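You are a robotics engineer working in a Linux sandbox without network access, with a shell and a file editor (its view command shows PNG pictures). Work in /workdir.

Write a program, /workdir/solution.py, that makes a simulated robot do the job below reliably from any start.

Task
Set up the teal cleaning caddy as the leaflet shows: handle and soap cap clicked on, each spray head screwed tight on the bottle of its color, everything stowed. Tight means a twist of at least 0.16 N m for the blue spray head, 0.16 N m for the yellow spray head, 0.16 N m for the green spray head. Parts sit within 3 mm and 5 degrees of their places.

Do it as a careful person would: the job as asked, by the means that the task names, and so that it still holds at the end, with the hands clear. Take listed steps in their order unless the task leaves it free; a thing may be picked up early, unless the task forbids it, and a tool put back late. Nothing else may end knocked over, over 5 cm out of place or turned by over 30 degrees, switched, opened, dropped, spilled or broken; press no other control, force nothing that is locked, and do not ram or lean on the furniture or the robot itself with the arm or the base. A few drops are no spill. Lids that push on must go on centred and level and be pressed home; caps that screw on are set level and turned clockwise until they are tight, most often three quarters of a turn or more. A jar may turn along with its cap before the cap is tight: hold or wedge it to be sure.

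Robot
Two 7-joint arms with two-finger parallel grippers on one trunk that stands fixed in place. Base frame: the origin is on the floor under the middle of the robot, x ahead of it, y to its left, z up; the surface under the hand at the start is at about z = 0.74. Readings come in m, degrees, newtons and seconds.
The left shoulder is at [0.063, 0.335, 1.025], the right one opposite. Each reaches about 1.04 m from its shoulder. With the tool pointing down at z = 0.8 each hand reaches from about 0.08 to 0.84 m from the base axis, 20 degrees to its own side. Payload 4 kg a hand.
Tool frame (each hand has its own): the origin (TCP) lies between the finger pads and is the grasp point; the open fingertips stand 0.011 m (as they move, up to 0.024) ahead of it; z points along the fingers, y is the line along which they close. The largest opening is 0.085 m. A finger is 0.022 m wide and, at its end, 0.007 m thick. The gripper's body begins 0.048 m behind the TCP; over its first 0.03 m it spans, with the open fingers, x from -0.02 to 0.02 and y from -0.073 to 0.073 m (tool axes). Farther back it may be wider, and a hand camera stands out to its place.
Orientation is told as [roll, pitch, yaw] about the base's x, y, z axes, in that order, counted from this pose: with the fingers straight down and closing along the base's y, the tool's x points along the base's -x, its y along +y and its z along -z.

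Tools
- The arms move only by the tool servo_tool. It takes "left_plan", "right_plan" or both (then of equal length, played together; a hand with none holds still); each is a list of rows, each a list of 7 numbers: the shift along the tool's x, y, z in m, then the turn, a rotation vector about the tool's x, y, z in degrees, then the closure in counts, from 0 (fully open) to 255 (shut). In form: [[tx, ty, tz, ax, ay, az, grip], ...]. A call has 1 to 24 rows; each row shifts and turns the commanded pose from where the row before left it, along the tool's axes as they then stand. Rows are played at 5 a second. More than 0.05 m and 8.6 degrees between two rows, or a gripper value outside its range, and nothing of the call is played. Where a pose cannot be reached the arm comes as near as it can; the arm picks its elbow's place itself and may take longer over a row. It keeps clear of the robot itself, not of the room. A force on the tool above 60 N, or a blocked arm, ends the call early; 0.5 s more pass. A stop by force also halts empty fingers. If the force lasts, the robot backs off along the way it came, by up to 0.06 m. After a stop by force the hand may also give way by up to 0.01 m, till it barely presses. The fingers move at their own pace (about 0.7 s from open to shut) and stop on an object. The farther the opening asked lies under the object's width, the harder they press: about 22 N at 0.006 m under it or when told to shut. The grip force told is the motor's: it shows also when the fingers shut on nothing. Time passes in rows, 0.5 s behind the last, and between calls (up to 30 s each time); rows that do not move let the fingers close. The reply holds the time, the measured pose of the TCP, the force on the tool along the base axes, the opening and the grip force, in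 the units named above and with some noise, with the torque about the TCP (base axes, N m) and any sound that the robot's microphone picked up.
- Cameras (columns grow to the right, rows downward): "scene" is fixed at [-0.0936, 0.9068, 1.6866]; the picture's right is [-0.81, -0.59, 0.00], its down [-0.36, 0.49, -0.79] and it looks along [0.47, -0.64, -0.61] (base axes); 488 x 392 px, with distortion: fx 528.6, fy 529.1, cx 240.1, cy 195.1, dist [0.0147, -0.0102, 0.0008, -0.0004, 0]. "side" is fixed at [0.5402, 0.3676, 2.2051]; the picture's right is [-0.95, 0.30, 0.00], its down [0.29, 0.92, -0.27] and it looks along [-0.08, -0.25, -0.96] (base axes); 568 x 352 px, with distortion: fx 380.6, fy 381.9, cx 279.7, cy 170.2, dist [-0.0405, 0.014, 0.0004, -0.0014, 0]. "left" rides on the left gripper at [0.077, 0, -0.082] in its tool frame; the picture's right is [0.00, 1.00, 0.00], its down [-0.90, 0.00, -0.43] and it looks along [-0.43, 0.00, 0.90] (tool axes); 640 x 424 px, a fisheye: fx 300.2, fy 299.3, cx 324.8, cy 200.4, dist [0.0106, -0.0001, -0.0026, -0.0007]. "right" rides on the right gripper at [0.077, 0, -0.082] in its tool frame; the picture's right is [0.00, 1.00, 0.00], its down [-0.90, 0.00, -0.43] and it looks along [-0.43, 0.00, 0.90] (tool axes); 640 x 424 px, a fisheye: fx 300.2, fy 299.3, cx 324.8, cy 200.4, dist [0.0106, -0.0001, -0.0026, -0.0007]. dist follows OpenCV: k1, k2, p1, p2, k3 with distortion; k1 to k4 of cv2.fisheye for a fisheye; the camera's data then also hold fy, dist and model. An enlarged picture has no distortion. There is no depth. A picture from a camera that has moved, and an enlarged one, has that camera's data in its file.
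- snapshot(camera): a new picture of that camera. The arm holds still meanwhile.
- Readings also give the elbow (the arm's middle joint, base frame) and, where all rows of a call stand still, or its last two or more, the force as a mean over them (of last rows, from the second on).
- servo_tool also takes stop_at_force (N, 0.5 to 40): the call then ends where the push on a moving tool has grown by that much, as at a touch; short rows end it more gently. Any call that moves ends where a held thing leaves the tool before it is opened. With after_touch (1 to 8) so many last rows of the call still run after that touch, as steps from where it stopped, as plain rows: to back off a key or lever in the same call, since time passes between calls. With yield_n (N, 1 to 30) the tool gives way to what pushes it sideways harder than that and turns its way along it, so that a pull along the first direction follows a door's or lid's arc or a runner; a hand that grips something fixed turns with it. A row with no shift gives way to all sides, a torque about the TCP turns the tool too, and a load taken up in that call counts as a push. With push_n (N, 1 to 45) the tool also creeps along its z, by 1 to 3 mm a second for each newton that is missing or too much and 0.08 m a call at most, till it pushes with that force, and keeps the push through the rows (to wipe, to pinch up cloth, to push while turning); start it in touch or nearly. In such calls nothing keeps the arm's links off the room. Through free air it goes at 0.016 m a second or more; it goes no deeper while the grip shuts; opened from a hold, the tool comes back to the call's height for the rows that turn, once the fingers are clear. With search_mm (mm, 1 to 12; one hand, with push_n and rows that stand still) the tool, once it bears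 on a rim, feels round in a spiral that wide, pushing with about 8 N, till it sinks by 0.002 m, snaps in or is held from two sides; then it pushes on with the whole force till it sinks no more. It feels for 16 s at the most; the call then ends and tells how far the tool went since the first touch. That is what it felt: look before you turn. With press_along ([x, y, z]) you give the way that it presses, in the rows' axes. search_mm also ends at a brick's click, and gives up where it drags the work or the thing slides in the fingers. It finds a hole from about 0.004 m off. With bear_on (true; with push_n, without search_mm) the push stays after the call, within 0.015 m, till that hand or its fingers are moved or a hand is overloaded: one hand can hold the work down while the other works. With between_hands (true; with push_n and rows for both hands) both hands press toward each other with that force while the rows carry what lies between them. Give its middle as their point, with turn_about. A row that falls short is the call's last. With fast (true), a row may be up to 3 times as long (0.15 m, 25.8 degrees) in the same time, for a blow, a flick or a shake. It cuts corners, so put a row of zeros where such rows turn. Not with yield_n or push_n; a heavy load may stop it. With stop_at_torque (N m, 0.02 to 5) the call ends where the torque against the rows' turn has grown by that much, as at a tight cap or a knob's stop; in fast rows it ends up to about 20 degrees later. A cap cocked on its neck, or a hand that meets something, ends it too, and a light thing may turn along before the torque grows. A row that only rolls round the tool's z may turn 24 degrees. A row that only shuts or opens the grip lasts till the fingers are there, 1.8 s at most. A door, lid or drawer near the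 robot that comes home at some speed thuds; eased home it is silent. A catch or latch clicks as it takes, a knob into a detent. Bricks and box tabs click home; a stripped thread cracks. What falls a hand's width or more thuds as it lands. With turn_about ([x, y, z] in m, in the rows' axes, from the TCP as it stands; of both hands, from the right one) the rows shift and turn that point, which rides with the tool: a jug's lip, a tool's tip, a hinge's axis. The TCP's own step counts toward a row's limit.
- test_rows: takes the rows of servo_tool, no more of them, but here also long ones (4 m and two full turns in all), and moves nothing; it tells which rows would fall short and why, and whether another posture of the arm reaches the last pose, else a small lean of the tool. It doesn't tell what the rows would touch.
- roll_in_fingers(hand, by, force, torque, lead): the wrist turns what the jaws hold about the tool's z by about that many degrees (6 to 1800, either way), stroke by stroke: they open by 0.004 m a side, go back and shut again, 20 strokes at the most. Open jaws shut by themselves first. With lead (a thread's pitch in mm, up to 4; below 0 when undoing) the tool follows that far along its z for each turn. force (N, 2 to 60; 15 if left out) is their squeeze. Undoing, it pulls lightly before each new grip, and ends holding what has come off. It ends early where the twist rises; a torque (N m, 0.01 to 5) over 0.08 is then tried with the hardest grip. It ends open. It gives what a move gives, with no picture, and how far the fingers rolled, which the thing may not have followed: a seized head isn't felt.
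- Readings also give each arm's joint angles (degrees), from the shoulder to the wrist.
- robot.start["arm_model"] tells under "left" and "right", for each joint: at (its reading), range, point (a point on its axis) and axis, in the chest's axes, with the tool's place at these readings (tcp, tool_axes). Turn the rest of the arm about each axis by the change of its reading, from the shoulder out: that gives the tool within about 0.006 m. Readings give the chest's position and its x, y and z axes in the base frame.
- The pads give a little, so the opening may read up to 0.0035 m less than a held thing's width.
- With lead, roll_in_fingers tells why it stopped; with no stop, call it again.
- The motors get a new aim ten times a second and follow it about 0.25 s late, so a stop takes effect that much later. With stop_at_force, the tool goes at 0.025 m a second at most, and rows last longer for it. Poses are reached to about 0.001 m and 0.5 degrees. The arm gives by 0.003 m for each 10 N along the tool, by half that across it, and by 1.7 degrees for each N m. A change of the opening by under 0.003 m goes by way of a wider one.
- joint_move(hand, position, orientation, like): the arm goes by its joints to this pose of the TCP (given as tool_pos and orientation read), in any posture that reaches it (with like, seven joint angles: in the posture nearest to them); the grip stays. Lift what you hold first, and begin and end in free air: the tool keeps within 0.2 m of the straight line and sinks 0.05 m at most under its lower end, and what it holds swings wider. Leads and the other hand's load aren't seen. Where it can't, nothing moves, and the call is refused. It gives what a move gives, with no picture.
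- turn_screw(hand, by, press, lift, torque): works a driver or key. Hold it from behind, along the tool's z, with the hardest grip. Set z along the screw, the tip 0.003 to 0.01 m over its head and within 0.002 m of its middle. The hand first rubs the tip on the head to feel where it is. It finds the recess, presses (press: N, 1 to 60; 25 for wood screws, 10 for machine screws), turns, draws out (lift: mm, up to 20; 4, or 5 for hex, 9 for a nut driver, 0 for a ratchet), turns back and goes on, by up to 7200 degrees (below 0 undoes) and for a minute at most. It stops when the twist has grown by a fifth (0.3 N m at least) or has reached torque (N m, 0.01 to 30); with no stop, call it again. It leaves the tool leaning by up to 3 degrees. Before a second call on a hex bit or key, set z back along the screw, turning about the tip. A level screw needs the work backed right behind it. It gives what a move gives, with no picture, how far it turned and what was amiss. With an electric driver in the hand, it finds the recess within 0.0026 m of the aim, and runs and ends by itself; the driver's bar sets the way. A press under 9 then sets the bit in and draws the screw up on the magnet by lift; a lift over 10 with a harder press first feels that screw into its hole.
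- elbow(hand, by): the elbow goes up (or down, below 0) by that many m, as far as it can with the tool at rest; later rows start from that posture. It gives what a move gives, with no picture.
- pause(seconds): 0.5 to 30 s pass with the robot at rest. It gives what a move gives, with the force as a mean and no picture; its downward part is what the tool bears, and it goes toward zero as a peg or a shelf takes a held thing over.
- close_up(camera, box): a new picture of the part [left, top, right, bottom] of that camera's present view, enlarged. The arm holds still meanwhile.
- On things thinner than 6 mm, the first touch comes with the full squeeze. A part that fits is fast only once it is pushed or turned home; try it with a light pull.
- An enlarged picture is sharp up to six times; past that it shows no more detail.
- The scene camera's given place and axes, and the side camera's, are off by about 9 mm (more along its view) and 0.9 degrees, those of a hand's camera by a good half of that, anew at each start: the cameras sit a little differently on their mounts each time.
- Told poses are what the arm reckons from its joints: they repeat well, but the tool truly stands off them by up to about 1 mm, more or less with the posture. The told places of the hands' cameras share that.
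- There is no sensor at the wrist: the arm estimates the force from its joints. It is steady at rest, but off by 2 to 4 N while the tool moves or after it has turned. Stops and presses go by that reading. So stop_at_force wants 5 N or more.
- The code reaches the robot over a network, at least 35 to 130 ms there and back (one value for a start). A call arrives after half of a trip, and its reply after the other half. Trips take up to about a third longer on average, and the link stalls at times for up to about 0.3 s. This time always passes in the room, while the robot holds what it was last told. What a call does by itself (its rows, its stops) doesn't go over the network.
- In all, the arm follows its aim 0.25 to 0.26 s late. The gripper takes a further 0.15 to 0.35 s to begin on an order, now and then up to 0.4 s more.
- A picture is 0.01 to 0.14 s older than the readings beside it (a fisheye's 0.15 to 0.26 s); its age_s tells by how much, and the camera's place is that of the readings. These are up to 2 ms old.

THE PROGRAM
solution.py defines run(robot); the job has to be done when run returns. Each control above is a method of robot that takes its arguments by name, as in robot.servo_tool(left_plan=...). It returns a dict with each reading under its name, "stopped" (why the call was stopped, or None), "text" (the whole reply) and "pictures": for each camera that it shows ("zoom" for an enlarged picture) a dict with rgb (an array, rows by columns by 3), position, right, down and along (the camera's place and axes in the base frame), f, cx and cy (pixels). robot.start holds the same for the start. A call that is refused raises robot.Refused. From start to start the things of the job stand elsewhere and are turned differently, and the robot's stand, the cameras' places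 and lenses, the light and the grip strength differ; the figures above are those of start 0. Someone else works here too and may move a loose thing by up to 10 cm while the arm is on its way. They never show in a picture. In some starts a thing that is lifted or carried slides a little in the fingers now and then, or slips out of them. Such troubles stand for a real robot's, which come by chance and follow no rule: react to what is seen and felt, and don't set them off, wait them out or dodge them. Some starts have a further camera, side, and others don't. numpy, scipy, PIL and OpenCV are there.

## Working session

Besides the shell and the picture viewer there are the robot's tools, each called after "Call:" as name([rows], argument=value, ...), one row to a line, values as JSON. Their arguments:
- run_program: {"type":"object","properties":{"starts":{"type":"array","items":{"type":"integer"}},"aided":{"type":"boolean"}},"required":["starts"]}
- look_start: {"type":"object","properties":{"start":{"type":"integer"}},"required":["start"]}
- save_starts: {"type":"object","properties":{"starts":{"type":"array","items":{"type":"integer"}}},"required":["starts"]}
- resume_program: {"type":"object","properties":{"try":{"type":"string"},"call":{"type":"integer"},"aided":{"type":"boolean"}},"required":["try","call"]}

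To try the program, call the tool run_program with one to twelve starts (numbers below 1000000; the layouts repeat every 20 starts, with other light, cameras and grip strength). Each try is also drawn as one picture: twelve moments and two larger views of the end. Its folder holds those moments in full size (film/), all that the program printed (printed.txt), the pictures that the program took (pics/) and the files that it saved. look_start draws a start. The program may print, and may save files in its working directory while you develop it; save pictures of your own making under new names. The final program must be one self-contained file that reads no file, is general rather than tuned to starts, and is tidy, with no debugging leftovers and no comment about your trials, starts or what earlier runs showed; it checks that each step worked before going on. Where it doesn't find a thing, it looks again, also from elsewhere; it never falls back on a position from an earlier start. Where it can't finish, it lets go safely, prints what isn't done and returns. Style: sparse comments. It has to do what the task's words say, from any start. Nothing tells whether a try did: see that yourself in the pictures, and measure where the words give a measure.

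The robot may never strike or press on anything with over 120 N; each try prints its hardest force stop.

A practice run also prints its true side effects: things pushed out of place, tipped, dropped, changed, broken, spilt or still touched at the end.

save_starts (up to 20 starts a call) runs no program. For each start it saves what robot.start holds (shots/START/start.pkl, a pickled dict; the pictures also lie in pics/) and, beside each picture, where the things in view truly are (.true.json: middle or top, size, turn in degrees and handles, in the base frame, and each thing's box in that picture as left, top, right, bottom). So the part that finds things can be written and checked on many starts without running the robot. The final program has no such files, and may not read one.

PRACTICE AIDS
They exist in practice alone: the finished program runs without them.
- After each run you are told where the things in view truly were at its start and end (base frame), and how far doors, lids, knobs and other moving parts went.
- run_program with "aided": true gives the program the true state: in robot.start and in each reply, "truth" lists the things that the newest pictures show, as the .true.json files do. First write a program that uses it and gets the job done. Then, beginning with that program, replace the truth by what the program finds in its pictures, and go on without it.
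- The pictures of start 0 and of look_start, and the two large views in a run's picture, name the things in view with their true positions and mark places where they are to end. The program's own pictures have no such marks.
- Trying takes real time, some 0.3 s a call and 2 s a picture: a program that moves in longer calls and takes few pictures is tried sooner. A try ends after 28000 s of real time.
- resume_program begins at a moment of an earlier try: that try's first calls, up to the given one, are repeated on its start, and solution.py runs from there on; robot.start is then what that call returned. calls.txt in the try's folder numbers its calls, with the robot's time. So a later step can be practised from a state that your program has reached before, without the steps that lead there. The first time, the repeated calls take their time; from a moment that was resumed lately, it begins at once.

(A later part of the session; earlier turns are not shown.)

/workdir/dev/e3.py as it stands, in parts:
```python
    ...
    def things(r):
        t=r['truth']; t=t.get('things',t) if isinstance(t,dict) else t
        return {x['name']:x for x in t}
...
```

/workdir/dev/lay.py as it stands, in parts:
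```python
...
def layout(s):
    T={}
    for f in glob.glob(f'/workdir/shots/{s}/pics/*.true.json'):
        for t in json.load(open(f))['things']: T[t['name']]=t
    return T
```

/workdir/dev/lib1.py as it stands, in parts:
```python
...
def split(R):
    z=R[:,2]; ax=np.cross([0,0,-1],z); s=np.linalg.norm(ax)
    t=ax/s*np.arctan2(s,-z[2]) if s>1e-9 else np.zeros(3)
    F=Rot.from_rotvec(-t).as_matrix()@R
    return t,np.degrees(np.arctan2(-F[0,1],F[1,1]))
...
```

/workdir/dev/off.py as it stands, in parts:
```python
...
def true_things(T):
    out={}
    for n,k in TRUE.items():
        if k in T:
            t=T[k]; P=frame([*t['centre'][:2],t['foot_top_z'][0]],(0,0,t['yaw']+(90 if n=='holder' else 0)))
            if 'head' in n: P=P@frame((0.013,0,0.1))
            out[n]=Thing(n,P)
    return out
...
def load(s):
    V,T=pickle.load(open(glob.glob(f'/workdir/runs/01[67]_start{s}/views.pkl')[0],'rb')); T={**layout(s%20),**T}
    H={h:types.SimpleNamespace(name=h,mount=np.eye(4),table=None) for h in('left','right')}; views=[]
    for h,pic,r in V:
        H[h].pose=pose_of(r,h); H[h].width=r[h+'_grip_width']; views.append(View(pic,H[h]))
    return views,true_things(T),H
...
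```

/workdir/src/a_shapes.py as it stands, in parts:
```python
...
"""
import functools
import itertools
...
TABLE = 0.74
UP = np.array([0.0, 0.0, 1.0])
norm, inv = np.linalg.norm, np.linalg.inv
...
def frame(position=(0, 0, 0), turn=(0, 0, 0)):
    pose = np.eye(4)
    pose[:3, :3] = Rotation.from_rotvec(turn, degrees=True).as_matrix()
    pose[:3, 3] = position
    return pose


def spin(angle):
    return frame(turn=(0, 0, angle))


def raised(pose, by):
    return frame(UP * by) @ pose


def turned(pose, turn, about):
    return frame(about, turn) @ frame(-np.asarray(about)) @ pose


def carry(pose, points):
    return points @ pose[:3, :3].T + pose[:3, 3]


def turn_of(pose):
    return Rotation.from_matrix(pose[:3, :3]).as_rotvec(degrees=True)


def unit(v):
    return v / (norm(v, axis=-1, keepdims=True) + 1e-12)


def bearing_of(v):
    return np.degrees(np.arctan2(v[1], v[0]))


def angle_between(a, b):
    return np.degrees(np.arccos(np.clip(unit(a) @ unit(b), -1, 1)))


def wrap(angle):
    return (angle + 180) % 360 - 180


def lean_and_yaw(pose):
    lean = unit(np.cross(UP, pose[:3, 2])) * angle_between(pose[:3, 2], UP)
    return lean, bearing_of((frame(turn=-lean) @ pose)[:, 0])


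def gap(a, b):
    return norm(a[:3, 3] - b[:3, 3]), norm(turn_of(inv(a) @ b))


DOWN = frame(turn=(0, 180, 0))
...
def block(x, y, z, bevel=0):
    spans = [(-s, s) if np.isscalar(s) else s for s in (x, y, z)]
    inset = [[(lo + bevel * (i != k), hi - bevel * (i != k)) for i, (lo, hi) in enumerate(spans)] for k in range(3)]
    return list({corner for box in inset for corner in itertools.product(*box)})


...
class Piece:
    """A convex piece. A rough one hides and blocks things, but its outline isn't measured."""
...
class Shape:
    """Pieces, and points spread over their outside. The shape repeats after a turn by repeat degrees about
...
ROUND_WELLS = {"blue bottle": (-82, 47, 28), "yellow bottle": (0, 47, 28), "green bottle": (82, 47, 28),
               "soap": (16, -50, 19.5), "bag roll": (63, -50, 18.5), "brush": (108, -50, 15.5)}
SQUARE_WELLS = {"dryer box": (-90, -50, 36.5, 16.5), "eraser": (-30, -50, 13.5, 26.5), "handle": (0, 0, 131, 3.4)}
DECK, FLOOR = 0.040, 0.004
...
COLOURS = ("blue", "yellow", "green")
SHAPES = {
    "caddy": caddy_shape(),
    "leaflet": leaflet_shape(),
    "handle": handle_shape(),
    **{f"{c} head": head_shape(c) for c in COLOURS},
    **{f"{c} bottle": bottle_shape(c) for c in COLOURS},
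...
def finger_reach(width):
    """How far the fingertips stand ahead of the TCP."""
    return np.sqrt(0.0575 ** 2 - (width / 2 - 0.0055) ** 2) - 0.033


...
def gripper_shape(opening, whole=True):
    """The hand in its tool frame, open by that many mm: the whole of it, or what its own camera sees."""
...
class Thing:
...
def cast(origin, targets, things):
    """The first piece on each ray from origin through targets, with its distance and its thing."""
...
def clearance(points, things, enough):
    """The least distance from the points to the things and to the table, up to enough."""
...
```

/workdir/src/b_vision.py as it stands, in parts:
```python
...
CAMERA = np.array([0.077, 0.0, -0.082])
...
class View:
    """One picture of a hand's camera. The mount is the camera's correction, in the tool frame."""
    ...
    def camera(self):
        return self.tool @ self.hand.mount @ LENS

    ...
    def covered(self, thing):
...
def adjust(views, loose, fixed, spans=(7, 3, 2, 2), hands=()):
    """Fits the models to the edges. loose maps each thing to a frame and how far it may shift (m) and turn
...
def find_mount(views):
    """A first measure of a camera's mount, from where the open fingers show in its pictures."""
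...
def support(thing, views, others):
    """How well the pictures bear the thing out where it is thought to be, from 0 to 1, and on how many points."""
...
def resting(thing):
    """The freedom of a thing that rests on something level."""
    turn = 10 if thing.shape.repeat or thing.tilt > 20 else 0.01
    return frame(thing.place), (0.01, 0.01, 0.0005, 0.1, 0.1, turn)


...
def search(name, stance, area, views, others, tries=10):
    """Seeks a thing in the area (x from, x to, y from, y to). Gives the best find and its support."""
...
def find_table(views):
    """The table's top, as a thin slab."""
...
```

View /workdir/start0/pics/000_scene.png

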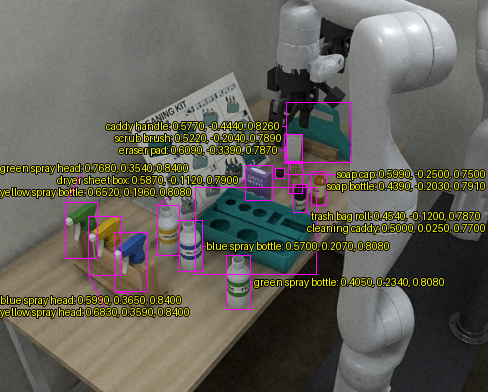

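```bash
cd /workdir && cat dev/e4.py dev/lay.py dev/mont.py dev/sheet.py; cat dev/last.sh; python3 - <<'E'
import sys; sys.path.insert(0,'dev')
from lay import layout
L=layout(2)
for k,v in L.items(): print(k,v)
E
```

```text
def run(robot):
    f=open('log.txt','w'); np.set_printoptions(suppress=True,linewidth=200)
    h=Hand(robot,'right')
    def show(tag,goal):
        e=h.pose@inv(goal); tip=np.array([0,0,.13])
        print(tag,'d',((h.pose[:3,3]-goal[:3,3])*1000).round(1),'turn',turn_of(e).round(2),'tip',((carry(h.pose,tip)-carry(goal,tip))*1000).round(1),file=f,flush=True)
    P=h.station(.55,-.1,1.1,60)
    h.read(robot.joint_move(hand='right',position=list(map(float,P[:3,3])),orientation=list(map(float,Rotation.from_matrix((P@DOWN)[:3,:3]).as_euler('xyz',degrees=True))),like=[25,20,0,75,0,90,60]))
    h.aim=P; show('jm',P)
    for i in range(2): h.play([P]*2); show('still',P)
    for d in [(0,0,-.03),(0,0,-.01),(0,0,-.01),(0,0,.05),(0,0,-.03),(.001,0,0),(.001,0,0),(-.001,0,0),(-.001,0,0),(0,.001,0),(0,.001,0),(0,-.001,0),(0,-.001,0),(0,0,-.01),(0,0,-.01),(0,0,.05),(.05,0,0),(-.05,0,0),(0,.05,0),(0,-.05,0)]:
        P=frame(d)@P; h.play(glide(h.aim,P)+[P]*2); show(str(d),P)
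    h.play([P]*2); show('still',P)
    for d in (20,-20,20,-20):
        P=P@spin(d); h.play(glide(h.aim,P)+[P]*2); show(str(d),P)
    for i in range(3):
        Q=raised(P,-.04); print(h.play(glide(h.aim,Q,stride=.005),stop_at_force=8),file=f); show('feel',Q); h.play([Q]*2); show('still',Q); h.play(glide(h.aim,P)+[P]*2); show('up',P)
import json,glob,numpy as np
def layout(s):
    T={}
    for f in glob.glob(f'/workdir/shots/{s}/pics/*.true.json'):
        for t in json.load(open(f))['things']: T[t['name']]=t
    return T
import pickle, numpy as np, cv2, json, glob
def mont(ims, cols):
    h=max(i.shape[0] for i in ims); w=max(i.shape[1] for i in ims)
    rows=(len(ims)+cols-1)//cols
    M=np.zeros((rows*h,cols*w,3),np.uint8)
    for k,i in enumerate(ims):
        M[k//cols*h:k//cols*h+i.shape[0],k%cols*w:k%cols*w+i.shape[1]]=i
    return M
if __name__=='__main__':
    for cam in ['scene','right']:
        ims=[]
        for s in range(20):
            st=pickle.load(open(f'shots/{s}/start.pkl','rb'))
            im=st['pictures'][cam]['rgb'][:,:,::-1].copy()
            cv2.putText(im,str(s),(5,25),0,0.9,(0,255,255),2)
            ims.append(im)
        cv2.imwrite(f'dev/m_{cam}.png',mont(ims,4))
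import cv2,glob,sys
sys.path.insert(0,'dev')
from mont import mont
# usage: sheet.py dir pattern from to cols scale flip
d,pat=sys.argv[1],sys.argv[2]; a,b,cols=map(int,sys.argv[3:6]); sc=float(sys.argv[6]); flip=len(sys.argv)>7
fs=sorted(glob.glob(f'{d}/{pat}'))[a:b or None]
ims=[]
for f in fs:
    i=cv2.imread(f)
    if flip: i=i[::-1,::-1].copy()
    i=cv2.resize(i,None,fx=sc,fy=sc,interpolation=cv2.INTER_AREA if sc<1 else cv2.INTER_CUBIC)
    cv2.putText(i,f.split('/')[-1][:-4],(3,14),0,0.5,(0,255,255),1); ims.append(i)
cv2.imwrite('dev/t.png',mont(ims,cols))
d=$(ls -d runs/* | tail -1); echo $d; cut -c1-${1:-260} $d/printed.txt
cleaning caddy {'name': 'cleaning caddy', 'centre': [0.511, -0.035, 0.77], 'size': [0.27, 0.18, 0.06], 'yaw': -90.0, 'tilt': 0, 'foot_top_z': [0.74, 0.8], 'box': [108, 110, 286, 235]}
blue spray bottle {'name': 'blue spray bottle', 'centre': [0.33, 0.271, 0.808], 'size': [0.052, 0.052, 0.136], 'yaw': 7.0, 'tilt': 0, 'foot_top_z': [0.74, 0.876], 'box': [378, 23, 442, 72]}
yellow spray bottle {'name': 'yellow spray bottle', 'centre': [0.767, 0.262, 0.808], 'size': [0.052, 0.052, 0.136], 'yaw': 96.0, 'tilt': 0, 'foot_top_z': [0.74, 0.876], 'box': [358, 279, 396, 348]}
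green spray bottle {'name': 'green spray bottle', 'centre': [0.464, 0.182, 0.808], 'size': [0.052, 0.052, 0.136], 'yaw': -6.0, 'tilt': 0, 'foot_top_z': [0.74, 0.876], 'box': [317, 121, 359, 176]}
dryer sheet box {'name': 'dryer sheet box', 'centre': [0.552, -0.235, 0.79], 'size': [0.07, 0.03, 0.1], 'yaw': -82.0, 'tilt': 0, 'foot_top_z': [0.74, 0.84], 'box': [72, 183, 126, 228]}
eraser pad {'name': 'eraser pad', 'centre': [0.389, -0.074, 0.787], 'size': [0.024, 0.05, 0.095], 'yaw': -171.0, 'tilt': 0, 'foot_top_z': [0.74, 0.835], 'box': [125, 86, 189, 120]}
soap bottle {'name': 'soap bottle', 'centre': [0.352, 0.077, 0.791], 'size': [0.036, 0.036, 0.102], 'yaw': -145.0, 'tilt': 0, 'foot_top_z': [0.74, 0.842], 'box': [235, 50, 276, 81]}
trash bag roll {'name': 'trash bag roll', 'centre': [0.648, -0.482, 0.787], 'size': [0.034, 0.034, 0.095], 'yaw': -64.0, 'tilt': 0, 'foot_top_z': [0.74, 0.835], 'box': [32, 242, 44, 257]}
scrub brush {'name': 'scrub brush', 'centre': [0.642, -0.159, 0.789], 'size': [0.035, 0.035, 0.098], 'yaw': 141.0, 'tilt': 0, 'foot_top_z': [0.74, 0.838], 'box': [125, 230, 166, 274]}
caddy handle {'name': 'caddy handle', 'centre': [0.648, -0.384, 0.826], 'size': [0.262, 0.014, 0.161], 'yaw': 18.0, 'tilt': 1, 'foot_top_z': [0.746, 0.907], 'box': [20, 179, 116, 310]}
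blue spray head {'name': 'blue spray head', 'centre': [0.415, 0.299, 0.84], 'size': [0.08, 0.034, 0.161], 'yaw': -90.0, 'tilt': 0, 'foot_top_z': [0.76, 0.921], 'box': [409, 106, 494, 147]}
yellow spray head {'name': 'yellow spray head', 'centre': [0.5, 0.299, 0.84], 'size': [0.08, 0.034, 0.161], 'yaw': -90.0, 'tilt': 0, 'foot_top_z': [0.76, 0.921], 'box': [406, 163, 479, 221]}
green spray head {'name': 'green spray head', 'centre': [0.585, 0.3, 0.84], 'size': [0.08, 0.034, 0.161], 'yaw': -90.0, 'tilt': 0, 'foot_top_z': [0.76, 0.921], 'box': [399, 212, 451, 282]}
soap cap {'name': 'soap cap', 'centre': [0.347, -0.164, 0.75], 'size': [0.026, 0.026, 0.02], 'yaw': 115.0, 'tilt': 0, 'foot_top_z': [0.74, 0.76], 'box': [112, 70, 134, 90]}
drying stand {'name': 'drying stand', 'centre': [0.5, 0.286, 0.8], 'size': [0.09, 0.25, 0.12], 'yaw': -90.0, 'tilt': 0, 'foot_top_z': [0.74, 0.86], 'box': [366, 80, 451, 272]}
```

```bash
cd /workdir && cat > src/c_hand.py <<'E'


# ---------------------------------------------------------------- the hands

UPPER_ARM, FOREARM, WRIST = 0.4207, 0.3145, 0.3095
FULL_OPENING, MOST_ROLL = 0.085, 150


class Trouble(Exception):
    """A step didn't work."""


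def glide(start, goal, anchor=DOWN, sweep=None, stride=0.04, swing=8):
    """Poses in row-sized steps. The frame in which the tool stands at anchor goes straight, turning
    about the vertical by the angle nearest to sweep."""
    a, b = start @ inv(anchor), goal @ inv(anchor)
    (lean_a, yaw_a), (lean_b, yaw_b) = lean_and_yaw(a), lean_and_yaw(b)
    turn = wrap(yaw_b - yaw_a) if sweep is None else sweep + wrap(yaw_b - yaw_a - sweep)
    angle = np.hypot(turn, norm(lean_b - lean_a))
    way = norm(b[:3, 3] - a[:3, 3]) + np.radians(norm(lean_b - lean_a)) * norm(anchor[:3, 3])
    count = int(max(way / stride, angle / swing)) + 1
    return [frame(a[:3, 3] + f * (b[:3, 3] - a[:3, 3]), lean_a + f * (lean_b - lean_a)) @ spin(yaw_a + f * turn) @ anchor
            for f in np.arange(1, count + 1) / count]


class Hand:
    """One arm. The grasp is the tool's pose in the frame of the load, if there is one."""

    def __init__(self, robot, name):
        self.robot, self.name, self.side = robot, name, 1 if name == "left" else -1
        joints = robot.start["arm_model"][name]["point"]
        self.shoulder = np.add(robot.start["chest position"], (*joints[0][:2], joints[1][2]))
        self.mount, self.table = np.eye(4), None
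        self.load, self.grasp = None, DOWN
        self.closure, self.sounds = 0, ""
        self.read(robot.start)
        self.aim = self.pose

    def read(self, reply):
        own = {key[len(self.name) + 1:]: value for key, value in reply.items() if key.startswith(self.name)}
        self.pose = frame(own["tool_pos"])
        self.pose[:3, :3] = Rotation.from_euler("xyz", own["orientation"], degrees=True).as_matrix() @ DOWN[:3, :3]
        self.width, self.elbow, self.joints = own["grip_width"], np.array(own["elbow"]), own["joint angles"]
        self.roll = -self.side * self.joints[6]
        self.sounds += str(reply.get("heard") or "")
        if self.load:
            self.load.pose = self.pose @ inv(self.grasp)

    def bearing(self, pose):
        return bearing_of(pose[:3, 3] - self.shoulder)

    def posture(self, pose):
        """With the elbow up: how far the wrist is from the shoulder, how it bends, and how it is rolled."""
        x, y, z, place = pose[:3].T
        to_wrist = place - WRIST * z - self.shoulder
        length, along = norm(to_wrist), unit(to_wrist)
        lead = (length ** 2 + FOREARM ** 2 - UPPER_ARM ** 2) / (2 * length)
        forearm = lead * along - np.sqrt(max(FOREARM ** 2 - lead ** 2, 0)) * unit(UP - along[2] * along)
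        return length, angle_between(forearm, z), bearing_of((forearm @ x, forearm @ y))

    def slack(self, pose):
        """How far the pose lies within reach, in m, whatever its roll."""
        length, bend, _ = self.posture(pose)
        return min(0.726 - length, length - 0.27, (113 - bend) / 400, (bend - 15) / 400, self.side * pose[1, 3] + 0.26)

    def reaches(self, pose):
        return self.slack(pose) >= 0 and abs(self.posture(pose)[2]) <= MOST_ROLL

    def within_reach(self, pose):
        inward = unit((self.shoulder - pose[:3, 3]) * (1, 1, 0))
        shifted = (frame(way * pull * inward) @ pose for pull in np.arange(0, 0.35, 0.005) for way in (1, -1))
        return next((near for near in shifted if self.slack(near) >= 0), pose)

    def sweep(self, goal):
        """The turn about the vertical that takes the wrist to the goal within its range."""
        return self.posture(goal)[2] - self.roll + self.bearing(goal) - self.bearing(self.pose)

    def station(self, x, y, z, roll, pitch=0):
        heading = frame((x, y, z), (0, 0, self.bearing(frame((x, y, z)))))
        return heading @ frame(turn=(0, -pitch, 0)) @ spin(180 + roll) @ DOWN

    def pressing(self, pose, force):
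        """The aim at which the springy arm, held up at the pose, presses straight down with that force."""
        push, along, place = -force * UP, pose[:3, 2], pose[:3, 3]
        shift, turn = 0.00015 * (push + (push @ along) * along), 0
        for joint, stiffness in ((self.shoulder, 2000), (self.elbow, 2000), (place - WRIST * along, 500)):
            bend = np.cross(place - joint, push) / stiffness
            shift, turn = shift + np.cross(bend, place - joint), turn + bend
        return frame(shift) @ turned(pose, np.degrees(turn), place)

    def play(self, poses, **options):
        """Takes the aim through the poses. Tells what stopped it, if anything."""
        steps = []
        for last, pose in zip([self.aim, *poses], poses):
            shift, turn = gap(last, pose)
            steps += [pose] if shift < 0.049 and turn < 8.5 else glide(last, pose, swing=6)
        for i in range(0, len(steps), 24):
            rows = []
            for pose in steps[i:i + 24]:
                step, self.aim = inv(self.aim) @ pose, pose
                rows.append([*map(float, step[:3, 3]), *map(float, turn_of(step)), self.closure])
            reply = self.robot.servo_tool(**{f"{self.name}_plan": rows}, **options)
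            self.read(reply)
            if reply["stopped"]:
                self.aim = self.pose
                return reply["stopped"]
        return None

    def follow(self, poses):
        """Moves through free air, and makes sure that the tool gets there."""
        goal = poses[-1]
        for _ in range(3):
            stopped = self.play(poses + [goal] * 2)
            if stopped:
                raise Trouble(stopped)
            shift, turn = gap(self.pose, goal)
            if shift < 0.001 and turn < 0.35:
                return
            self.aim, poses = self.pose, glide(self.pose, goal)
        if shift > 0.003 or turn > 1.5:
            raise Trouble(f"the {self.name} hand fell short by {shift:.3f} m and {turn:.0f} degrees")

    def move(self, goal, stride=0.02):
        self.follow(glide(self.aim, goal, stride=stride))

    def swing(self, goal):
        """Goes by the joints, into the posture with the elbow up."""
        like = [-self.side * self.bearing(goal), 10, 0, 85, 0, 90, -self.side * self.posture(goal)[2]]
        angles = Rotation.from_matrix((goal @ DOWN)[:3, :3]).as_euler("xyz", degrees=True)
        try:
            self.read(self.robot.joint_move(hand=self.name, position=goal[:3, 3].tolist(), orientation=angles.tolist(),
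                                            like=list(map(float, like))))
            self.aim = goal if gap(self.pose, goal)[0] < 0.002 else self.pose
        except self.robot.Refused:
            self.follow(glide(self.aim, goal, sweep=self.sweep(goal)))

    def feel(self, goal, force=8):
        """Moves slowly until it touches something. Tells whether it did."""
        return bool(self.play(glide(self.aim, goal, stride=0.005) + [goal], stop_at_force=force))

    def press(self, pose, force):
        return self.play(glide(self.aim, self.pressing(pose, force), stride=0.005) + [self.pressing(pose, force)] * 2)

    def jaws(self, opening):
        self.closure = int(np.clip(round(255 * (1 - opening / FULL_OPENING)), 0, 255))
        self.play([self.aim] * 4)

    def look(self):
        return View(self.robot.snapshot(camera=self.name)["pictures"][self.name], self)
E
cat > src/d_plan.py <<'E'


# ---------------------------------------------------------------- grasps and routes

GRIPS = {  # how high up the thing the fingertips stand (mm), the turn of the jaws about it, and a cost
    "handle": ((139, 0, 0),),
    "bottle": ((117, 0, 0),),
    "head": ((28, 0, 0), (28, 180, 0)),
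    "box": ((75, 0, 0), (85, 0, 0.3), (78, 90, 0.8), (86, 90, 1.1)),
    "eraser": ((72, 90, 0), (82, 90, 0.3), (72, 0, 0.2), (82, 0, 0.5)),
    "soap": ((55, 0, 0), (90, 0, 0.3)),
    "cap": ((3, 0, 0),),
    "roll": ((72, 0, 0), (81, 0, 0.3)),
    "brush": ((60, 0, 0), (80, 0, 0.4)),
}
PITCHES = (0, 8, -8, 16, -16, 24, -24, 32, -32, 40, -40, 48, -48)
NOZZLE_SWING = 115
HOVER = 0.025

Place = collections.namedtuple("Place", "host seat entry")
Plan = collections.namedtuple("Plan", "hand tool grasp width opening seat")


def kind(name):
    return name.split()[-1]


def place_of(name):
    """Where a part belongs: on what, at which pose on that, and how far above this pose it first meets it."""
    if kind(name) == "head":
        return Place(name.replace("head", "bottle"), frame(UP * 0.127), 0.109)
    if name == "soap cap":
        return Place("soap", frame(UP * 0.090), 0.012)
    x, y = {**ROUND_WELLS, **SQUARE_WELLS}[name][:2]
    return Place("caddy", frame((x / 1000, y / 1000, FLOOR)), 0.056 if name == "handle" else DECK - FLOOR)


def grasp_on(shape, low, turn, pitch):
    """The tool's pose in the thing's frame, and the thing's width between the pads."""
    low, lean = low / 1000, np.radians(pitch)
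    width = 2 * abs(shape.skin[shape.skin[:, 2] > low + 0.002] @ spin(turn)[:3, 1]).max()
    bite = min(0.016, (shape.top - low) / 2)
    centre = frame(UP * (low + bite * np.cos(lean) + 0.008 * abs(np.sin(lean))), (0, 0, turn))
    return centre @ DOWN @ frame(turn=(0, pitch, 0)) @ frame(UP * (bite - finger_reach(width))), width


def hand_skin(opening):
    return gripper_shape(round(1000 * min(opening, FULL_OPENING))).skin


def room(tool, opening, things, rises=(0, 0.025, 0.05, 0.09), enough=0.012):
    """How much room the hand has at that pose and on its way straight down to it."""
    points = carry(tool, hand_skin(opening))
    for rise in rises:
        enough = clearance(points + UP * rise, things, enough) if enough > 0 else enough
    return enough


def crowding(free):
    return np.inf if free < 0.001 else 3 * (1 - free / 0.012) ** 3 + 0.3 * (1 - free / 0.012)


def strain(hand, tool, rise):
    """The cost of reaching a pose and the one that far above it."""
    slack, roll = min(hand.slack(tool), hand.slack(raised(tool, rise))), abs(hand.posture(tool)[2])
    if slack < 0.002 or roll > MOST_ROLL:
        return np.inf
    crossing = max(0, -hand.side * tool[1, 3])
    return max(0, 1 - slack / 0.03) ** 2 + (roll / MOST_ROLL) ** 6 + (roll / 400) ** 2 + 2 * crossing


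def hidden(tool, thing, pose, others):
    """The share of the thing at that pose which the others hide from the hand's camera."""
    points, eye = carry(pose, thing.shape.points[:40]), carry(tool, CAMERA)
    return (cast(eye, points, others)[0] < norm(points - eye, axis=1) - 0.002).mean()


def cheapest(options, further):
    """The best of the options (cost, choice), with the dearer part of the cost worked out only as needed."""
    best = np.inf, None
    for cost, choice in sorted(options, key=lambda option: option[0]):
        if cost >= best[0]:
            break
        more, result = further(choice)
        best = min(best, (cost + more, result), key=lambda option: option[0])
    return best


def hover_over(thing, tool):
    """How far the hand rises from the pose until its fingertips are clear above the thing."""
    return carry(thing.pose, thing.shape.corners)[:, 2].max() + HOVER - carry(tool, UP * 0.024)[2]


def plan_move(hands, thing, host, place, lift, others):
    """Chooses the hand, the grasp and the turn at which the thing is taken to its place."""
    shape, head = thing.shape, kind(thing.name) == "head"
    alike = np.arange(0, 360, shape.repeat or 15)
    start_turns = (0, 12, -12, 24, -24, 35, -35) if head and thing.tilt < 20 else alike
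    end_turns = np.arange(-105, 106, 15) - 90 if head else alike
    seats = [place.seat @ spin(turn) for turn in end_turns]

    def take(tool, width):
        free = [(crowding(room(tool, width + play, others)) + cost, width + play) for play, cost in ((0.03, 0), (0.012, 0.3))]
        cost, opening = min(free)
        return cost + hidden(raised(tool, 0.04), thing, thing.pose, others), (tool, opening)

    def leave(seat, grasp, width):
        pose = raised(host.pose @ seat, min(place.entry, 0.04))
        cost = crowding(room(host.pose @ seat @ grasp, width + 0.006, others))
        return cost + hidden(pose @ grasp, thing, pose, others), seat

    def complete(choice):
        hand, grasp, width, starts, ends, least = choice
        first, start = cheapest(starts, lambda tool: take(tool, width))
        second, seat = cheapest(ends, lambda seat: leave(seat, grasp, width)) if start else (np.inf, None)
        return first + second - least, start and Plan(hand, start[0], grasp, width, start[1], seat)

    options = []
    for hand, (low, turn, cost), pitch in itertools.product(hands, GRIPS[kind(thing.name)], PITCHES):
        grasp, width = grasp_on(shape, low, turn, pitch)
        tools = [thing.pose @ spin(turn) @ grasp for turn in start_turns]
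        starts = [(strain(hand, tool, max(lift, hover_over(thing, tool))) + head * (turn / 25) ** 2, tool)
                  for turn, tool in zip(start_turns, tools)]
        ends = [(strain(hand, host.pose @ seat @ grasp, place.entry + 0.012), seat) for seat in seats]
        least = min(cost for cost, _ in starts) + min(cost for cost, _ in ends)
        options.append((cost + abs(pitch) / 60 + (pitch / 35) ** 2 + least, (hand, grasp, width, starts, ends, least)))
    return cheapest(options, complete)


def plan_route(hand, goal, things):
    """A way to the goal over the things."""
    body = hand_skin(hand.width)
    if hand.load:
        body = np.r_[body, carry(inv(hand.grasp), hand.load.shape.skin)]
    anchor = hand.grasp if hand.load and hand.load.tilt < 30 else DOWN
    best = -np.inf, None
    for height in (0.955, 1.03, 0.92, 0.89, 0.86):
        above = [raised(end, max(0, height - carry(end, body)[:, 2].min())) for end in (hand.aim, goal)]
        legs = glide(hand.aim, above[0]), glide(*above, anchor, hand.sweep(goal)), glide(above[1], goal, stride=0.03)
        path = [hand.within_reach(pose) for leg in legs for pose in leg + leg[-1:]][:-2] + [goal]
        spare = np.inf
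        for pose in path:
            wanted = min(0.025, 0.4 * min(gap(pose, hand.aim)[0], gap(pose, goal)[0]))
            if wanted > 0.002:
                spare = min(spare, clearance(carry(pose, body), things, wanted) / wanted)
        best = max(best, (spare, path), key=lambda route: route[0])
        if spare >= 1:
            break
    if best[0] < 0.1:
        raise Trouble(f"no clear way for the {hand.name} hand")
    return best[1]
E
sed -i 's/^import functools/import collections\nimport functools/' src/a_shapes.py
cat > dev/p1.py <<'E'
from off import *
np.set_printoptions(linewidth=200,suppress=True)
SEQ=['handle','blue bottle','yellow bottle','green bottle','blue head','yellow head','green head','dryer box','eraser','soap','soap cap','bag roll','brush']
def setup(s):
    st=pickle.load(open(f'/workdir/shots/{s}/start.pkl','rb')); rb=types.SimpleNamespace(start=st)
    return [Hand(rb,n) for n in('left','right')],true_things(layout(s))
if __name__=='__main__':
  for s in map(int,sys.argv[1:]):
    hands,T=setup(s); out=[]; t0=time.time()
    for n in SEQ:
        if n not in T: out.append(n+' unknown'); continue
        t=T[n]; pl=place_of(n); host=T[pl.host]; others=[x for x in T.values() if x is not t]
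        c,p=plan_move(hands,t,host,pl,0.108 if 'head' in n else 0.04,others)
        if not np.isfinite(c): out.append('**'+n); t.pose=host.pose@pl.seat; continue
        pitch=angle_between(p.tool[:3,2],-UP); t.pose=host.pose@p.seat
        if 'head' in n: t.pose=host.pose@frame(UP*.1205)@spin(-90)
        if 'bottle' in n: t.pose=host.pose@pl.seat
        out.append('%s %s%.1f p%.0f w%.0f r%.0f'%(n[0]+kind(n)[:2],p.hand.name[0],c,pitch,p.width*1000,1000*room(host.pose@p.seat@p.grasp,p.width+.006,others)))
    print(s,'%.0fs'%(time.time()-t0),'|'.join(out),flush=True)
E
cd dev; export OMP_NUM_THREADS=1 OPENBLAS_NUM_THREADS=1; (python3 p1.py 0 1 2 3 > /tmp/a.txt 2>&1 &  python3 p1.py 7 8 11 13 > /tmp/b.txt 2>&1; wait); cat /tmp/a.txt /tmp/b.txt
```

```text
0 10s hha r0.1 p0 w14 r12|bbo l0.0 p0 w27 r12|ybo l0.2 p8 w27 r11|gbo l0.0 p0 w27 r12|bhe l0.1 p0 w19 r12|yhe l0.1 p0 w19 r12|ghe l2.2 p24 w19 r12|dbo r0.6 p16 w30 r11|**eraser|sso r0.4 p0 w18 r12|sca r0.7 p0 w26 r7|bro r0.3 p8 w34 r9|bbr r0.1 p0 w34 r11
1 10s hha r0.0 p0 w14 r12|bbo l0.0 p0 w27 r12|ybo l0.3 p8 w27 r12|gbo l0.7 p16 w27 r12|bhe l0.6 p8 w19 r12|yhe l1.0 p16 w19 r12|ghe l2.3 p24 w19 r12|dbo r2.3 p8 w70 r12|**eraser|sso r0.5 p0 w18 r12|sca r0.7 p0 w26 r7|bro r0.5 p16 w34 r11|bbr r0.2 p0 w34 r8
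2 14s hha r0.0 p0 w14 r12|bbo l0.0 p0 w27 r12|ybo l0.3 p8 w27 r12|gbo l0.3 p0 w27 r12|bhe l0.3 p0 w19 r12|yhe l0.4 p0 w19 r12|ghe l0.9 p8 w19 r12|dbo r0.7 p16 w30 r11|**eraser|sso l0.6 p8 w18 r12|sca r1.0 p8 w26 r7|bro r0.3 p8 w34 r10|bbr r0.3 p0 w34 r8
3 10s hha r0.2 p0 w14 r12|bbo l0.9 p24 w27 r12|ybo l0.0 p0 w27 r12|gbo l0.0 p0 w27 r12|bhe l0.5 p8 w19 r12|yhe l0.3 p0 w19 r12|ghe l0.3 p0 w19 r12|dbo l1.1 p0 w30 r7|**eraser|sso r0.5 p0 w18 r12|sca r0.8 p0 w26 r7|bro r0.4 p8 w34 r10|bbr r0.3 p0 w34 r8
7 11s hha r1.2 p24 w14 r12|bbo l0.1 p0 w27 r12|ybo l0.0 p0 w27 r12|gbo l0.2 p8 w27 r12|bhe l0.3 p8 w19 r12|yhe l0.3 p8 w19 r12|ghe l0.8 p16 w19 r12|dbo l1.4 p16 w30 r11|**eraser|sso l0.5 p0 w18 r12|sca r0.8 p0 w26 r7|bro r0.3 p8 w34 r10|bbr r0.2 p0 w34 r8
8 8s hha r1.1 p24 w14 r12|bbo l0.2 p8 w27 r12|ybo l0.5 p8 w27 r12|gbo l0.6 p16 w27 r12|bhe l0.7 p16 w19 r12|yhe l2.2 p32 w19 r12|ghe l4.3 p40 w19 r12|dbo r1.6 p16 w70 r12|**eraser|sso r0.5 p0 w18 r12|sca r0.9 p8 w26 r7|bro r0.3 p8 w34 r10|bbr r0.2 p0 w34 r8
11 11s hha r0.5 p8 w14 r12|bbo l0.6 p16 w27 r12|ybo l0.0 p0 w27 r12|gbo l0.0 p0 w27 r12|bhe l0.1 p0 w19 r12|yhe l0.1 p0 w19 r12|ghe l0.1 p0 w19 r12|dbo r1.4 p8 w30 r5|**eraser|sso r0.6 p0 w18 r12|sca r0.8 p0 w26 r7|bro r0.3 p8 w34 r10|bbr r0.4 p8 w34 r11
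13 10s hha r0.3 p8 w14 r12|bbo l0.0 p0 w27 r12|ybo l0.1 p0 w27 r12|gbo l0.4 p8 w27 r9|bhe l0.1 p0 w19 r12|yhe l0.3 p8 w19 r12|ghe l1.9 p24 w19 r12|dbo r0.7 p16 w30 r11|**eraser|sso r0.5 p0 w18 r12|sca r0.7 p0 w26 r7|bro r1.2 p0 w34 r8|bbr r0.8 p8 w34 r7
```

```bash
cd /workdir && python3 - <<'E'
import re
s=open('src/d_plan.py').read()
a=s.index('GRIPS = {'); b=s.index('PITCHES =')
s=s[:a]+'''GRIPS = {  # where the fingertips stand on the thing (mm up it and off its middle), the jaws' turn, and a cost
    "handle": ((139, 0, 0, 0),),
    "bottle": ((117, 0, 0, 0),),
    "head": ((28, 0, 0, 0), (28, 0, 180, 0)),
    "box": ((75, 0, 0, 0), (85, 0, 0, 0.3), (76, 18, 0, 0.2), (76, -18, 0, 0.2), (78, 0, 90, 0.8), (86, 0, 90, 1.1)),
    "eraser": ((74, 0, 90, 0), (74, 0, 0, 0.2), (76, 15, 90, 0.2), (76, -15, 90, 0.2), (79, 20, 90, 0.5),
               (79, -20, 90, 0.5)),
    "soap": ((55, 0, 0, 0), (90, 0, 0, 0.3)),
    "cap": ((4, 0, 0, 0),),
    "roll": ((72, 0, 0, 0), (81, 0, 0, 0.3)),
    "brush": ((60, 0, 0, 0), (80, 0, 0, 0.4)),
}
'''+s[b:]
s=s.replace('def grasp_on(shape, low, turn, pitch):','def grasp_on(shape, low, shift, turn, pitch):')
s=s.replace("centre = frame(UP * (low + bite * np.cos(lean) + 0.008 * abs(np.sin(lean))), (0, 0, turn))","centre = spin(turn) @ frame((shift / 1000, 0, low + bite * np.cos(lean) + 0.008 * abs(np.sin(lean))))")
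s=s.replace("for hand, (low, turn, cost), pitch in itertools.product(hands, GRIPS[kind(thing.name)], PITCHES):\n        grasp, width = grasp_on(shape, low, turn, pitch)","for hand, (*grip, cost), pitch in itertools.product(hands, GRIPS[kind(thing.name)], PITCHES):\n        grasp, width = grasp_on(shape, *grip, pitch)")
open('src/d_plan.py','w').write(s)
s=open('dev/p1.py').read()
s=s.replace("        out.append('%s %s%.1f","        if c>1.0 or n=='eraser': out.append('%s %s%.1f")
open('dev/p1.py','w').write(s)
E
cd dev; export OMP_NUM_THREADS=1 OPENBLAS_NUM_THREADS=1; (python3 p1.py 0 1 2 3 4 5 6 7 8 9 > /tmp/a.txt 2>&1 &  python3 p1.py 10 11 12 13 14 15 16 17 18 19 > /tmp/b.txt 2>&1; wait); cat /tmp/a.txt /tmp/b.txt
```

```text
0 10s ghe l2.2 p24 w19 r12|eer r3.5 p16 w24 r1
1 12s ghe l2.3 p24 w19 r12|dbo r1.8 p16 w30 r12|eer r3.5 p16 w24 r1
2 14s eer l3.6 p16 w24 r1
3 12s dbo l1.1 p0 w30 r7|**eraser
4 16s eer r3.7 p32 w24 r2
5 12s **eraser|bbr r2.3 p16 w34 r5
6 9s ghe l2.2 p24 w19 r12|eer r3.7 p16 w24 r1
7 11s hha r1.2 p24 w14 r12|dbo l1.3 p16 w30 r12|eer r3.7 p16 w24 r1
8 8s hha r1.1 p24 w14 r12|yhe l2.2 p32 w19 r12|ghe l4.3 p40 w19 r12|dbo r1.6 p16 w70 r12|eer r3.8 p24 w24 r2
9 10s ghe l1.2 p16 w19 r12|eer r3.5 p16 w24 r1
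10 14s ghe l2.2 p24 w19 r12|**eraser|bbr l1.5 p24 w34 r10
11 12s dbo r1.4 p8 w30 r5|eer l4.0 p16 w24 r1
12 14s dbo l2.8 p8 w70 r12|eer r3.8 p16 w24 r1
13 10s ghe l1.9 p24 w19 r12|eer r3.4 p16 w24 r1|bro r1.2 p0 w34 r8
14 13s ghe l1.0 p8 w19 r12|eer r3.7 p16 w24 r1|sca r1.0 p16 w26 r7
15 13s eer r3.7 p16 w24 r1
16 9s dbo r3.4 p24 w30 r4|**eraser
17 12s yhe l1.1 p16 w19 r12|ghe l1.7 p24 w19 r12|eer r3.9 p32 w24 r2
18 8s yhe l1.4 p24 w19 r12|ghe l2.2 p32 w19 r12|eer r3.5 p16 w24 r1
19 12s eer l4.4 p32 w24 r2
```

```bash
cd /workdir/dev; export OMP_NUM_THREADS=1 OPENBLAS_NUM_THREADS=1; cat > p2.py <<'E'
from off import *
cad=Thing('caddy',frame((0,0,TABLE))); T={'caddy':cad}
for n in ['handle','blue bottle','yellow bottle','green bottle','dryer box']: T[n]=Thing(n,cad.pose@place_of(n).seat)
for c in COLOURS: T[c+' head']=Thing(c+' head',T[c+' bottle'].pose@frame(UP*.1205)@spin(-90))
seat=cad.pose@place_of('eraser').seat
for g in [(74,0,90),(82,0,90),(86,0,90),(76,15,90),(76,-15,90),(79,20,90),(79,-20,90),(82,12,90),(82,-12,90),(82,0,0),(86,0,0)]:
  for drop in (0,0.012):
    out=[]
    for p in (-48,-32,-16,0,16,32,48):
        G,w=grasp_on(SHAPES['eraser'],*g,p); tool=raised(seat@G,drop)
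        r={n:room(tool,w+.005,[t],enough=.02) for n,t in T.items()}; n=min(r,key=r.get); out.append('%d:%s %.0f'%(p,n[:3],r[n]*1000))
    print(g,drop,' | '.join(out))
E
python3 p2.py
```

```text
(74, 0, 90) 0 -48:dry -3 | -32:dry -3 | -16:dry -2 | 0:dry -2 | 16:han -2 | 32:yel -8 | 48:yel -8
(74, 0, 90) 0.012 -48:dry 0 | -32:dry 0 | -16:dry 0 | 0:dry 1 | 16:dry 2 | 32:yel -8 | 48:han -7
(82, 0, 90) 0 -48:dry 0 | -32:dry 0 | -16:dry 0 | 0:dry -0 | 16:dry -0 | 32:yel -8 | 48:yel -7
(82, 0, 90) 0.012 -48:dry 3 | -32:dry 3 | -16:dry 3 | 0:dry 3 | 16:dry 3 | 32:han -7 | 48:yel -10
(86, 0, 90) 0 -48:dry 0 | -32:dry 0 | -16:dry 0 | 0:dry 1 | 16:dry 2 | 32:yel -8 | 48:blu -9
(86, 0, 90) 0.012 -48:dry 3 | -32:dry 3 | -16:dry 3 | 0:dry 3 | 16:dry 3 | 32:han -6 | 48:han -7
(76, 15, 90) 0 -48:dry -3 | -32:dry -2 | -16:dry -1 | 0:dry -1 | 16:han -7 | 32:yel -8 | 48:yel -10
(76, 15, 90) 0.012 -48:dry 0 | -32:dry 1 | -16:dry 2 | 0:dry 2 | 16:han -7 | 32:han -7 | 48:blu -9
(76, -15, 90) 0 -48:dry 2 | -32:dry -0 | -16:dry -0 | 0:dry -2 | 16:dry -2 | 32:han -6 | 48:yel -7
(76, -15, 90) 0.012 -48:dry 3 | -32:dry 3 | -16:dry 3 | 0:dry 2 | 16:dry 3 | 32:yel -4 | 48:yel -8
(79, 20, 90) 0 -48:dry -3 | -32:dry -1 | -16:dry 0 | 0:dry 0 | 16:han -6 | 32:yel -8 | 48:yel -10
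(79, 20, 90) 0.012 -48:dry 1 | -32:dry 3 | -16:dry 3 | 0:dry 3 | 16:han -7 | 32:yel -8 | 48:yel -10
(79, -20, 90) 0 -48:dry 3 | -32:dry 3 | -16:dry 3 | 0:dry -0 | 16:dry -1 | 32:han -6 | 48:yel -7
(79, -20, 90) 0.012 -48:dry 3 | -32:dry 3 | -16:dry 3 | 0:dry 3 | 16:dry 3 | 32:han 0 | 48:yel -9
(82, 12, 90) 0 -48:dry -1 | -32:dry 0 | -16:dry 0 | 0:dry -0 | 16:han -6 | 32:yel -8 | 48:blu -9
(82, 12, 90) 0.012 -48:dry 3 | -32:dry 3 | -16:dry 3 | 0:dry 3 | 16:han -5 | 32:yel -8 | 48:yel -10
(82, -12, 90) 0 -48:dry 3 | -32:dry 1 | -16:dry 0 | 0:dry -0 | 16:dry -0 | 32:han -7 | 48:yel -7
(82, -12, 90) 0.012 -48:dry 3 | -32:dry 3 | -16:dry 3 | 0:dry 3 | 16:dry 3 | 32:yel -5 | 48:yel -9
(82, 0, 0) 0 -48:han -2 | -32:han -2 | -16:han -5 | 0:han -5 | 16:han -5 | 32:han -7 | 48:han -6
(82, 0, 0) 0.012 -48:han -1 | -32:han -3 | -16:han -7 | 0:han -7 | 16:han -7 | 32:han -7 | 48:han -6
(86, 0, 0) 0 -48:han -1 | -32:han -2 | -16:han -6 | 0:han -5 | 16:han -7 | 32:han -7 | 48:han -7
(86, 0, 0) 0.012 -48:han -1 | -32:han -5 | -16:han -5 | 0:han -7 | 16:han -7 | 32:han -7 | 48:han -7
```

```bash
cd /workdir && python3 - <<'E'
s=open('src/d_plan.py').read()
s=s.replace('''    "eraser": ((74, 0, 90, 0), (74, 0, 0, 0.2), (76, 15, 90, 0.2), (76, -15, 90, 0.2), (79, 20, 90, 0.5),
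               (79, -20, 90, 0.5)),
''','''    "eraser": ((74, 0, 90, 0), (74, 0, 0, 0.2), (83, 0, 90, 0.3), (82, 12, 90, 0.6), (82, -12, 90, 0.6)),
''')
s=s.replace("cost = crowding(room(host.pose @ seat @ grasp, width + 0.006, others))","cost = crowding(room(host.pose @ seat @ grasp, width + 0.002, others))")
s=s.replace("return np.inf if free < 0.001 else","return np.inf if free < 0.0005 else")
open('src/d_plan.py','w').write(s)
E
cat > src/e_scene.py <<'E'


# ---------------------------------------------------------------- what is known of the table

SEARCH_ORDER = ("caddy", "handle", *[f"{c} {part}" for part in ("head", "bottle") for c in COLOURS], "dryer box",
                "soap", "bag roll", "brush", "leaflet", "eraser", "soap cap")
SEEN = 0.44


def usual_stance(name):
    return frame(UP * (TABLE + {"head": 0.12, "handle": 0.006}.get(kind(name), 0)))


def around(thing, reach):
    x, y = thing.place[:2]
    return x - reach, x + reach, y - reach, y + reach


class Scene:
    def __init__(self, views):
        self.table = find_table(views)
        (near, right), (far, left) = self.table.shape.corners[:, :2].min(0), self.table.shape.corners[:, :2].max(0)
        self.area = near, far, right, left
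        walls = [block((-500, 1500), (1000 * right - 200, 1000 * right - 80), (0, 2000)),
                 block((1000 * far + 20, 1000 * far + 200), 1500, (0, 2000))]
        self.walls = Thing("walls", np.eye(4), Shape(*[Piece("any", w, True) for w in walls], spacing=0.5))
        self.things, self.seats = {}, {}
        for view in views:
            self.bound(view)

    def bound(self, view):
        view.off_table = ~view.covered(self.table)
        return view

    def others(self, *but):
        return [thing for thing in self.things.values() if thing not in but]

    def obstacles(self, *but):
        return self.others(*but) + [self.walls]

    def riders(self, host):
        direct = [self.things[name] for name, (on, _) in self.seats.items() if on is host]
        return direct + [rider for thing in direct for rider in self.riders(thing)]

    def settle(self):
        """Lets the parts that are fitted follow what they sit on."""
        for name, (host, seat) in self.seats.items():
            self.things[name].pose = host.pose @ seat

    def add_racks(self):
        heads = [self.things[f"{c} head"] for c in COLOURS]
        middle, along = np.mean([h.place for h in heads], axis=0), heads[2].place - heads[0].place
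        self.things["stand"] = Thing("stand", frame((*middle[:2], TABLE), (0, 0, bearing_of(along) + 90)))
        self.things["holder"] = Thing("holder", raised(self.things["handle"].pose, -0.006))

    def seek(self, name, area, views):
        old = self.things.get(name)
        unknown = [old, *self.riders(old)] if old else []
        found, score = search(name, usual_stance(name), area, views, self.others(*unknown))
        if score < SEEN:
            return False
        self.things.setdefault(name, found).pose = found.pose
        self.settle()
        return True

    def measure(self, thing, views):
        """Measures a thing where it was last seen. Gives its support, and on how many points."""
        before = thing.pose
        adjust(views, {thing: resting(thing)}, self.others(thing))
        self.settle()
        score, count = support(thing, views, self.others(thing))
        if score < 0.3:
            thing.pose = before
            self.settle()
        return score, count
E
cat > src/f_job.py <<'E'


# ---------------------------------------------------------------- the job

STATIONS = ((0.38, 0.38, 1.13, 130, 0), (0.62, 0.2, 1.13, 130, 12), (0.6, 0.3, 1.12, 20, 0))
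PARTS = ("handle", *[f"{c} {part}" for part in ("bottle", "head") for c in COLOURS], "dryer box", "eraser", "soap",
         "soap cap", "bag roll", "brush")
THREAD_PITCH, TIGHT_AT, TWIST = 0.003, 0.1205, 0.2


class Job:
    def __init__(self, robot):
        self.robot, self.scene = robot, None
        self.hands = [Hand(robot, name) for name in ("left", "right")]
        self.busy = None

    def survey(self):
        views = []
        for hand in self.hands:
            own, way = [View(self.robot.start["pictures"][hand.name], hand)], np.copysign(1, hand.roll)
            for x, y, z, roll, pitch in STATIONS:
                hand.swing(hand.station(x, hand.side * y, z, way * roll, pitch))
                own.append(hand.look())
            find_mount(own)
            views += own
        scene = self.scene = Scene(views)
        for hand in self.hands:
            self.park(hand)
        for name in SEARCH_ORDER:
            if not scene.seek(name, scene.area, views):
                raise Trouble(f"the {name} isn't to be seen")
            if name == "caddy":
                caddy = scene.things[name]
                adjust(views, {caddy: resting(caddy)}, [], (3, 2, 2), self.hands)
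        scene.add_racks()

    def park(self, hand):
        y = 0.52 if hand.side > 0 else max(self.scene.area[2] + 0.07, -0.52)
        goal = hand.station(0.42, y, 1.15, 0)
        if hand is self.busy:
            self.travel(hand, goal)
            self.busy = None
        if hand is not self.busy and (gap(hand.pose, goal)[0] > 0.01 or abs(hand.joints[2]) > 30):
            hand.swing(goal)

    def call_on(self, hand):
        if self.busy and (self.busy is not hand or abs(hand.joints[2]) > 60):
            self.park(self.busy)
        self.busy = hand

    def travel(self, hand, goal):
        hand.follow(plan_route(hand, goal, self.scene.obstacles(hand.load)))

    def look(self, hand):
        return self.scene.bound(hand.look())

    def take(self, thing, plan):
        hand, scene = plan.hand, self.scene
        grasp = inv(thing.pose) @ plan.tool
        self.call_on(hand)
        self.travel(hand, raised(plan.tool, hover_over(thing, plan.tool)))
        hand.jaws(plan.opening)
        score, _ = scene.measure(thing, [self.look(hand)])
        if score < 0.3:
            raise Trouble(f"the {thing.name} isn't where it was")
        tool = thing.pose @ grasp
        hand.move(raised(tool, hover_over(thing, tool)))
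        if hand.feel(tool, 10):
            raise Trouble(f"the hand met something on its way to the {thing.name}")
        hand.follow([tool])
        score, _ = scene.measure(thing, [self.look(hand)])
        if score < 0.3:
            raise Trouble(f"the {thing.name} isn't where it was")
        if gap(thing.pose @ grasp, tool)[0] > 0.0015:
            hand.move(thing.pose @ grasp)
        hand.jaws(0)
        if abs(hand.width - plan.width) > 0.004:
            raise Trouble(f"the grip on the {thing.name} failed")
        off = carry(inv(hand.pose), (thing.pose @ grasp)[:3, 3]) * (1, 0, 1)
        hand.load, hand.grasp = thing, plan.grasp @ frame(-off)
        thing.pose = hand.pose @ inv(hand.grasp)

    def measure_load(self, hand, view, host=None):
        load, scene = hand.load, self.scene
        pads = hand.pose @ frame(UP * (finger_reach(hand.width) - 0.008))
        adjust([view], {load: (pads, (0.001, 0.0002, 0.001, 0.3, 2, 0.3))}, scene.others(load))
        hand.grasp = inv(load.pose) @ hand.pose
        return support(load, [view], scene.others(load))

    def release(self, hand):
        load, hand.load, hand.grasp = hand.load, None, DOWN
        hand.jaws(hand.width + 0.007)
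        hand.move(raised(hand.aim, hover_over(load, hand.aim)))

    def put(self, hand, host, seat, entry):
        thing, scene = hand.load, self.scene
        stops = [UP * (entry + HOVER), UP * (entry + 0.006)]
        if kind(thing.name) == "head":
            stops = [(0.006, 0, entry + 0.012), UP * 0.016]
        for i, stop in enumerate(stops):
            goal = hand.within_reach(host.pose @ seat @ frame(stop) @ hand.grasp)
            if i == 0:
                self.travel(hand, goal)
            elif hand.feel(goal):
                raise Trouble(f"the {thing.name} met something")
            else:
                hand.follow([goal])
            view = self.look(hand)
            self.measure_load(hand, view)
            scene.measure(host, [view])
            hand.move(host.pose @ seat @ frame(stop) @ hand.grasp)
        goal = host.pose @ seat @ hand.grasp
        hand.sounds = ""
        hand.feel(raised(goal, -0.003))
        if thing.name in ("handle", "soap cap"):
            for force in (12, 22, 35):
                if "snap" not in hand.sounds:
                    hand.press(raised(goal, hand.pose[2, 3] - goal[2, 3]), force)
        short = hand.pose[2, 3] - goal[2, 3]
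        hand.play(glide(hand.aim, raised(goal, short), stride=0.005))
        if short > 0.003:
            raise Trouble(f"the {thing.name} didn't go home")
        self.release(hand)
        scene.seats[thing.name] = host, seat
        scene.settle()
        view = self.look(hand)
        scene.measure(scene.things["caddy"], [view])
        scene.measure(thing, [view])

    def fit(self, name):
        scene, place = self.scene, place_of(name)
        thing, host = scene.things[name], scene.things[place.host]
        lift = {"head": 0.108, "handle": 0.04}.get(kind(name), 0.02)
        _, plan = plan_move(self.hands, thing, host, place, lift, scene.obstacles(thing))
        if not plan:
            raise Trouble(f"no way to take the {name} to its place")
        self.take(thing, plan)
        hand = plan.hand
        hand.move(raised(hand.aim, lift))
        self.measure_load(hand, self.look(hand))
        self.put(hand, host, plan.seat, place.entry)

    def run(self):
        self.survey()
        for name in PARTS:
            self.fit(name)
        self.park(self.busy)


def run(robot):
    try:
        Job(robot).run()
    except Trouble as trouble:
        print(f"Not done: {trouble}")
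E
ls runs/018_start43 runs/018_start43/pics runs/017_start40/pics; head -5 runs/018_start43/calls.txt
```

```text
runs/017_start40/pics:
000_left.json
000_left.png
000_right.json
000_right.png
000_scene.json
000_scene.png
000_side.json
000_side.png
003_left.json
003_left.png
007_left.json
007_left.png
012_left.json
012_left.png
021_right.json
021_right.png
026_right.json
026_right.png
031_right.json
031_right.png

runs/018_start43:
calls.txt
film
film.png
log.txt
pics
printed.txt
solution.py

runs/018_start43/pics:
000_left.json
000_left.png
000_right.json
000_right.png
000_scene.json
000_scene.png
000_side.json
000_side.png
1 4.8 s joint_move
2 5.8 s servo_tool
3 6.8 s servo_tool
4 8.0 s servo_tool
5 9.2 s servo_tool
```

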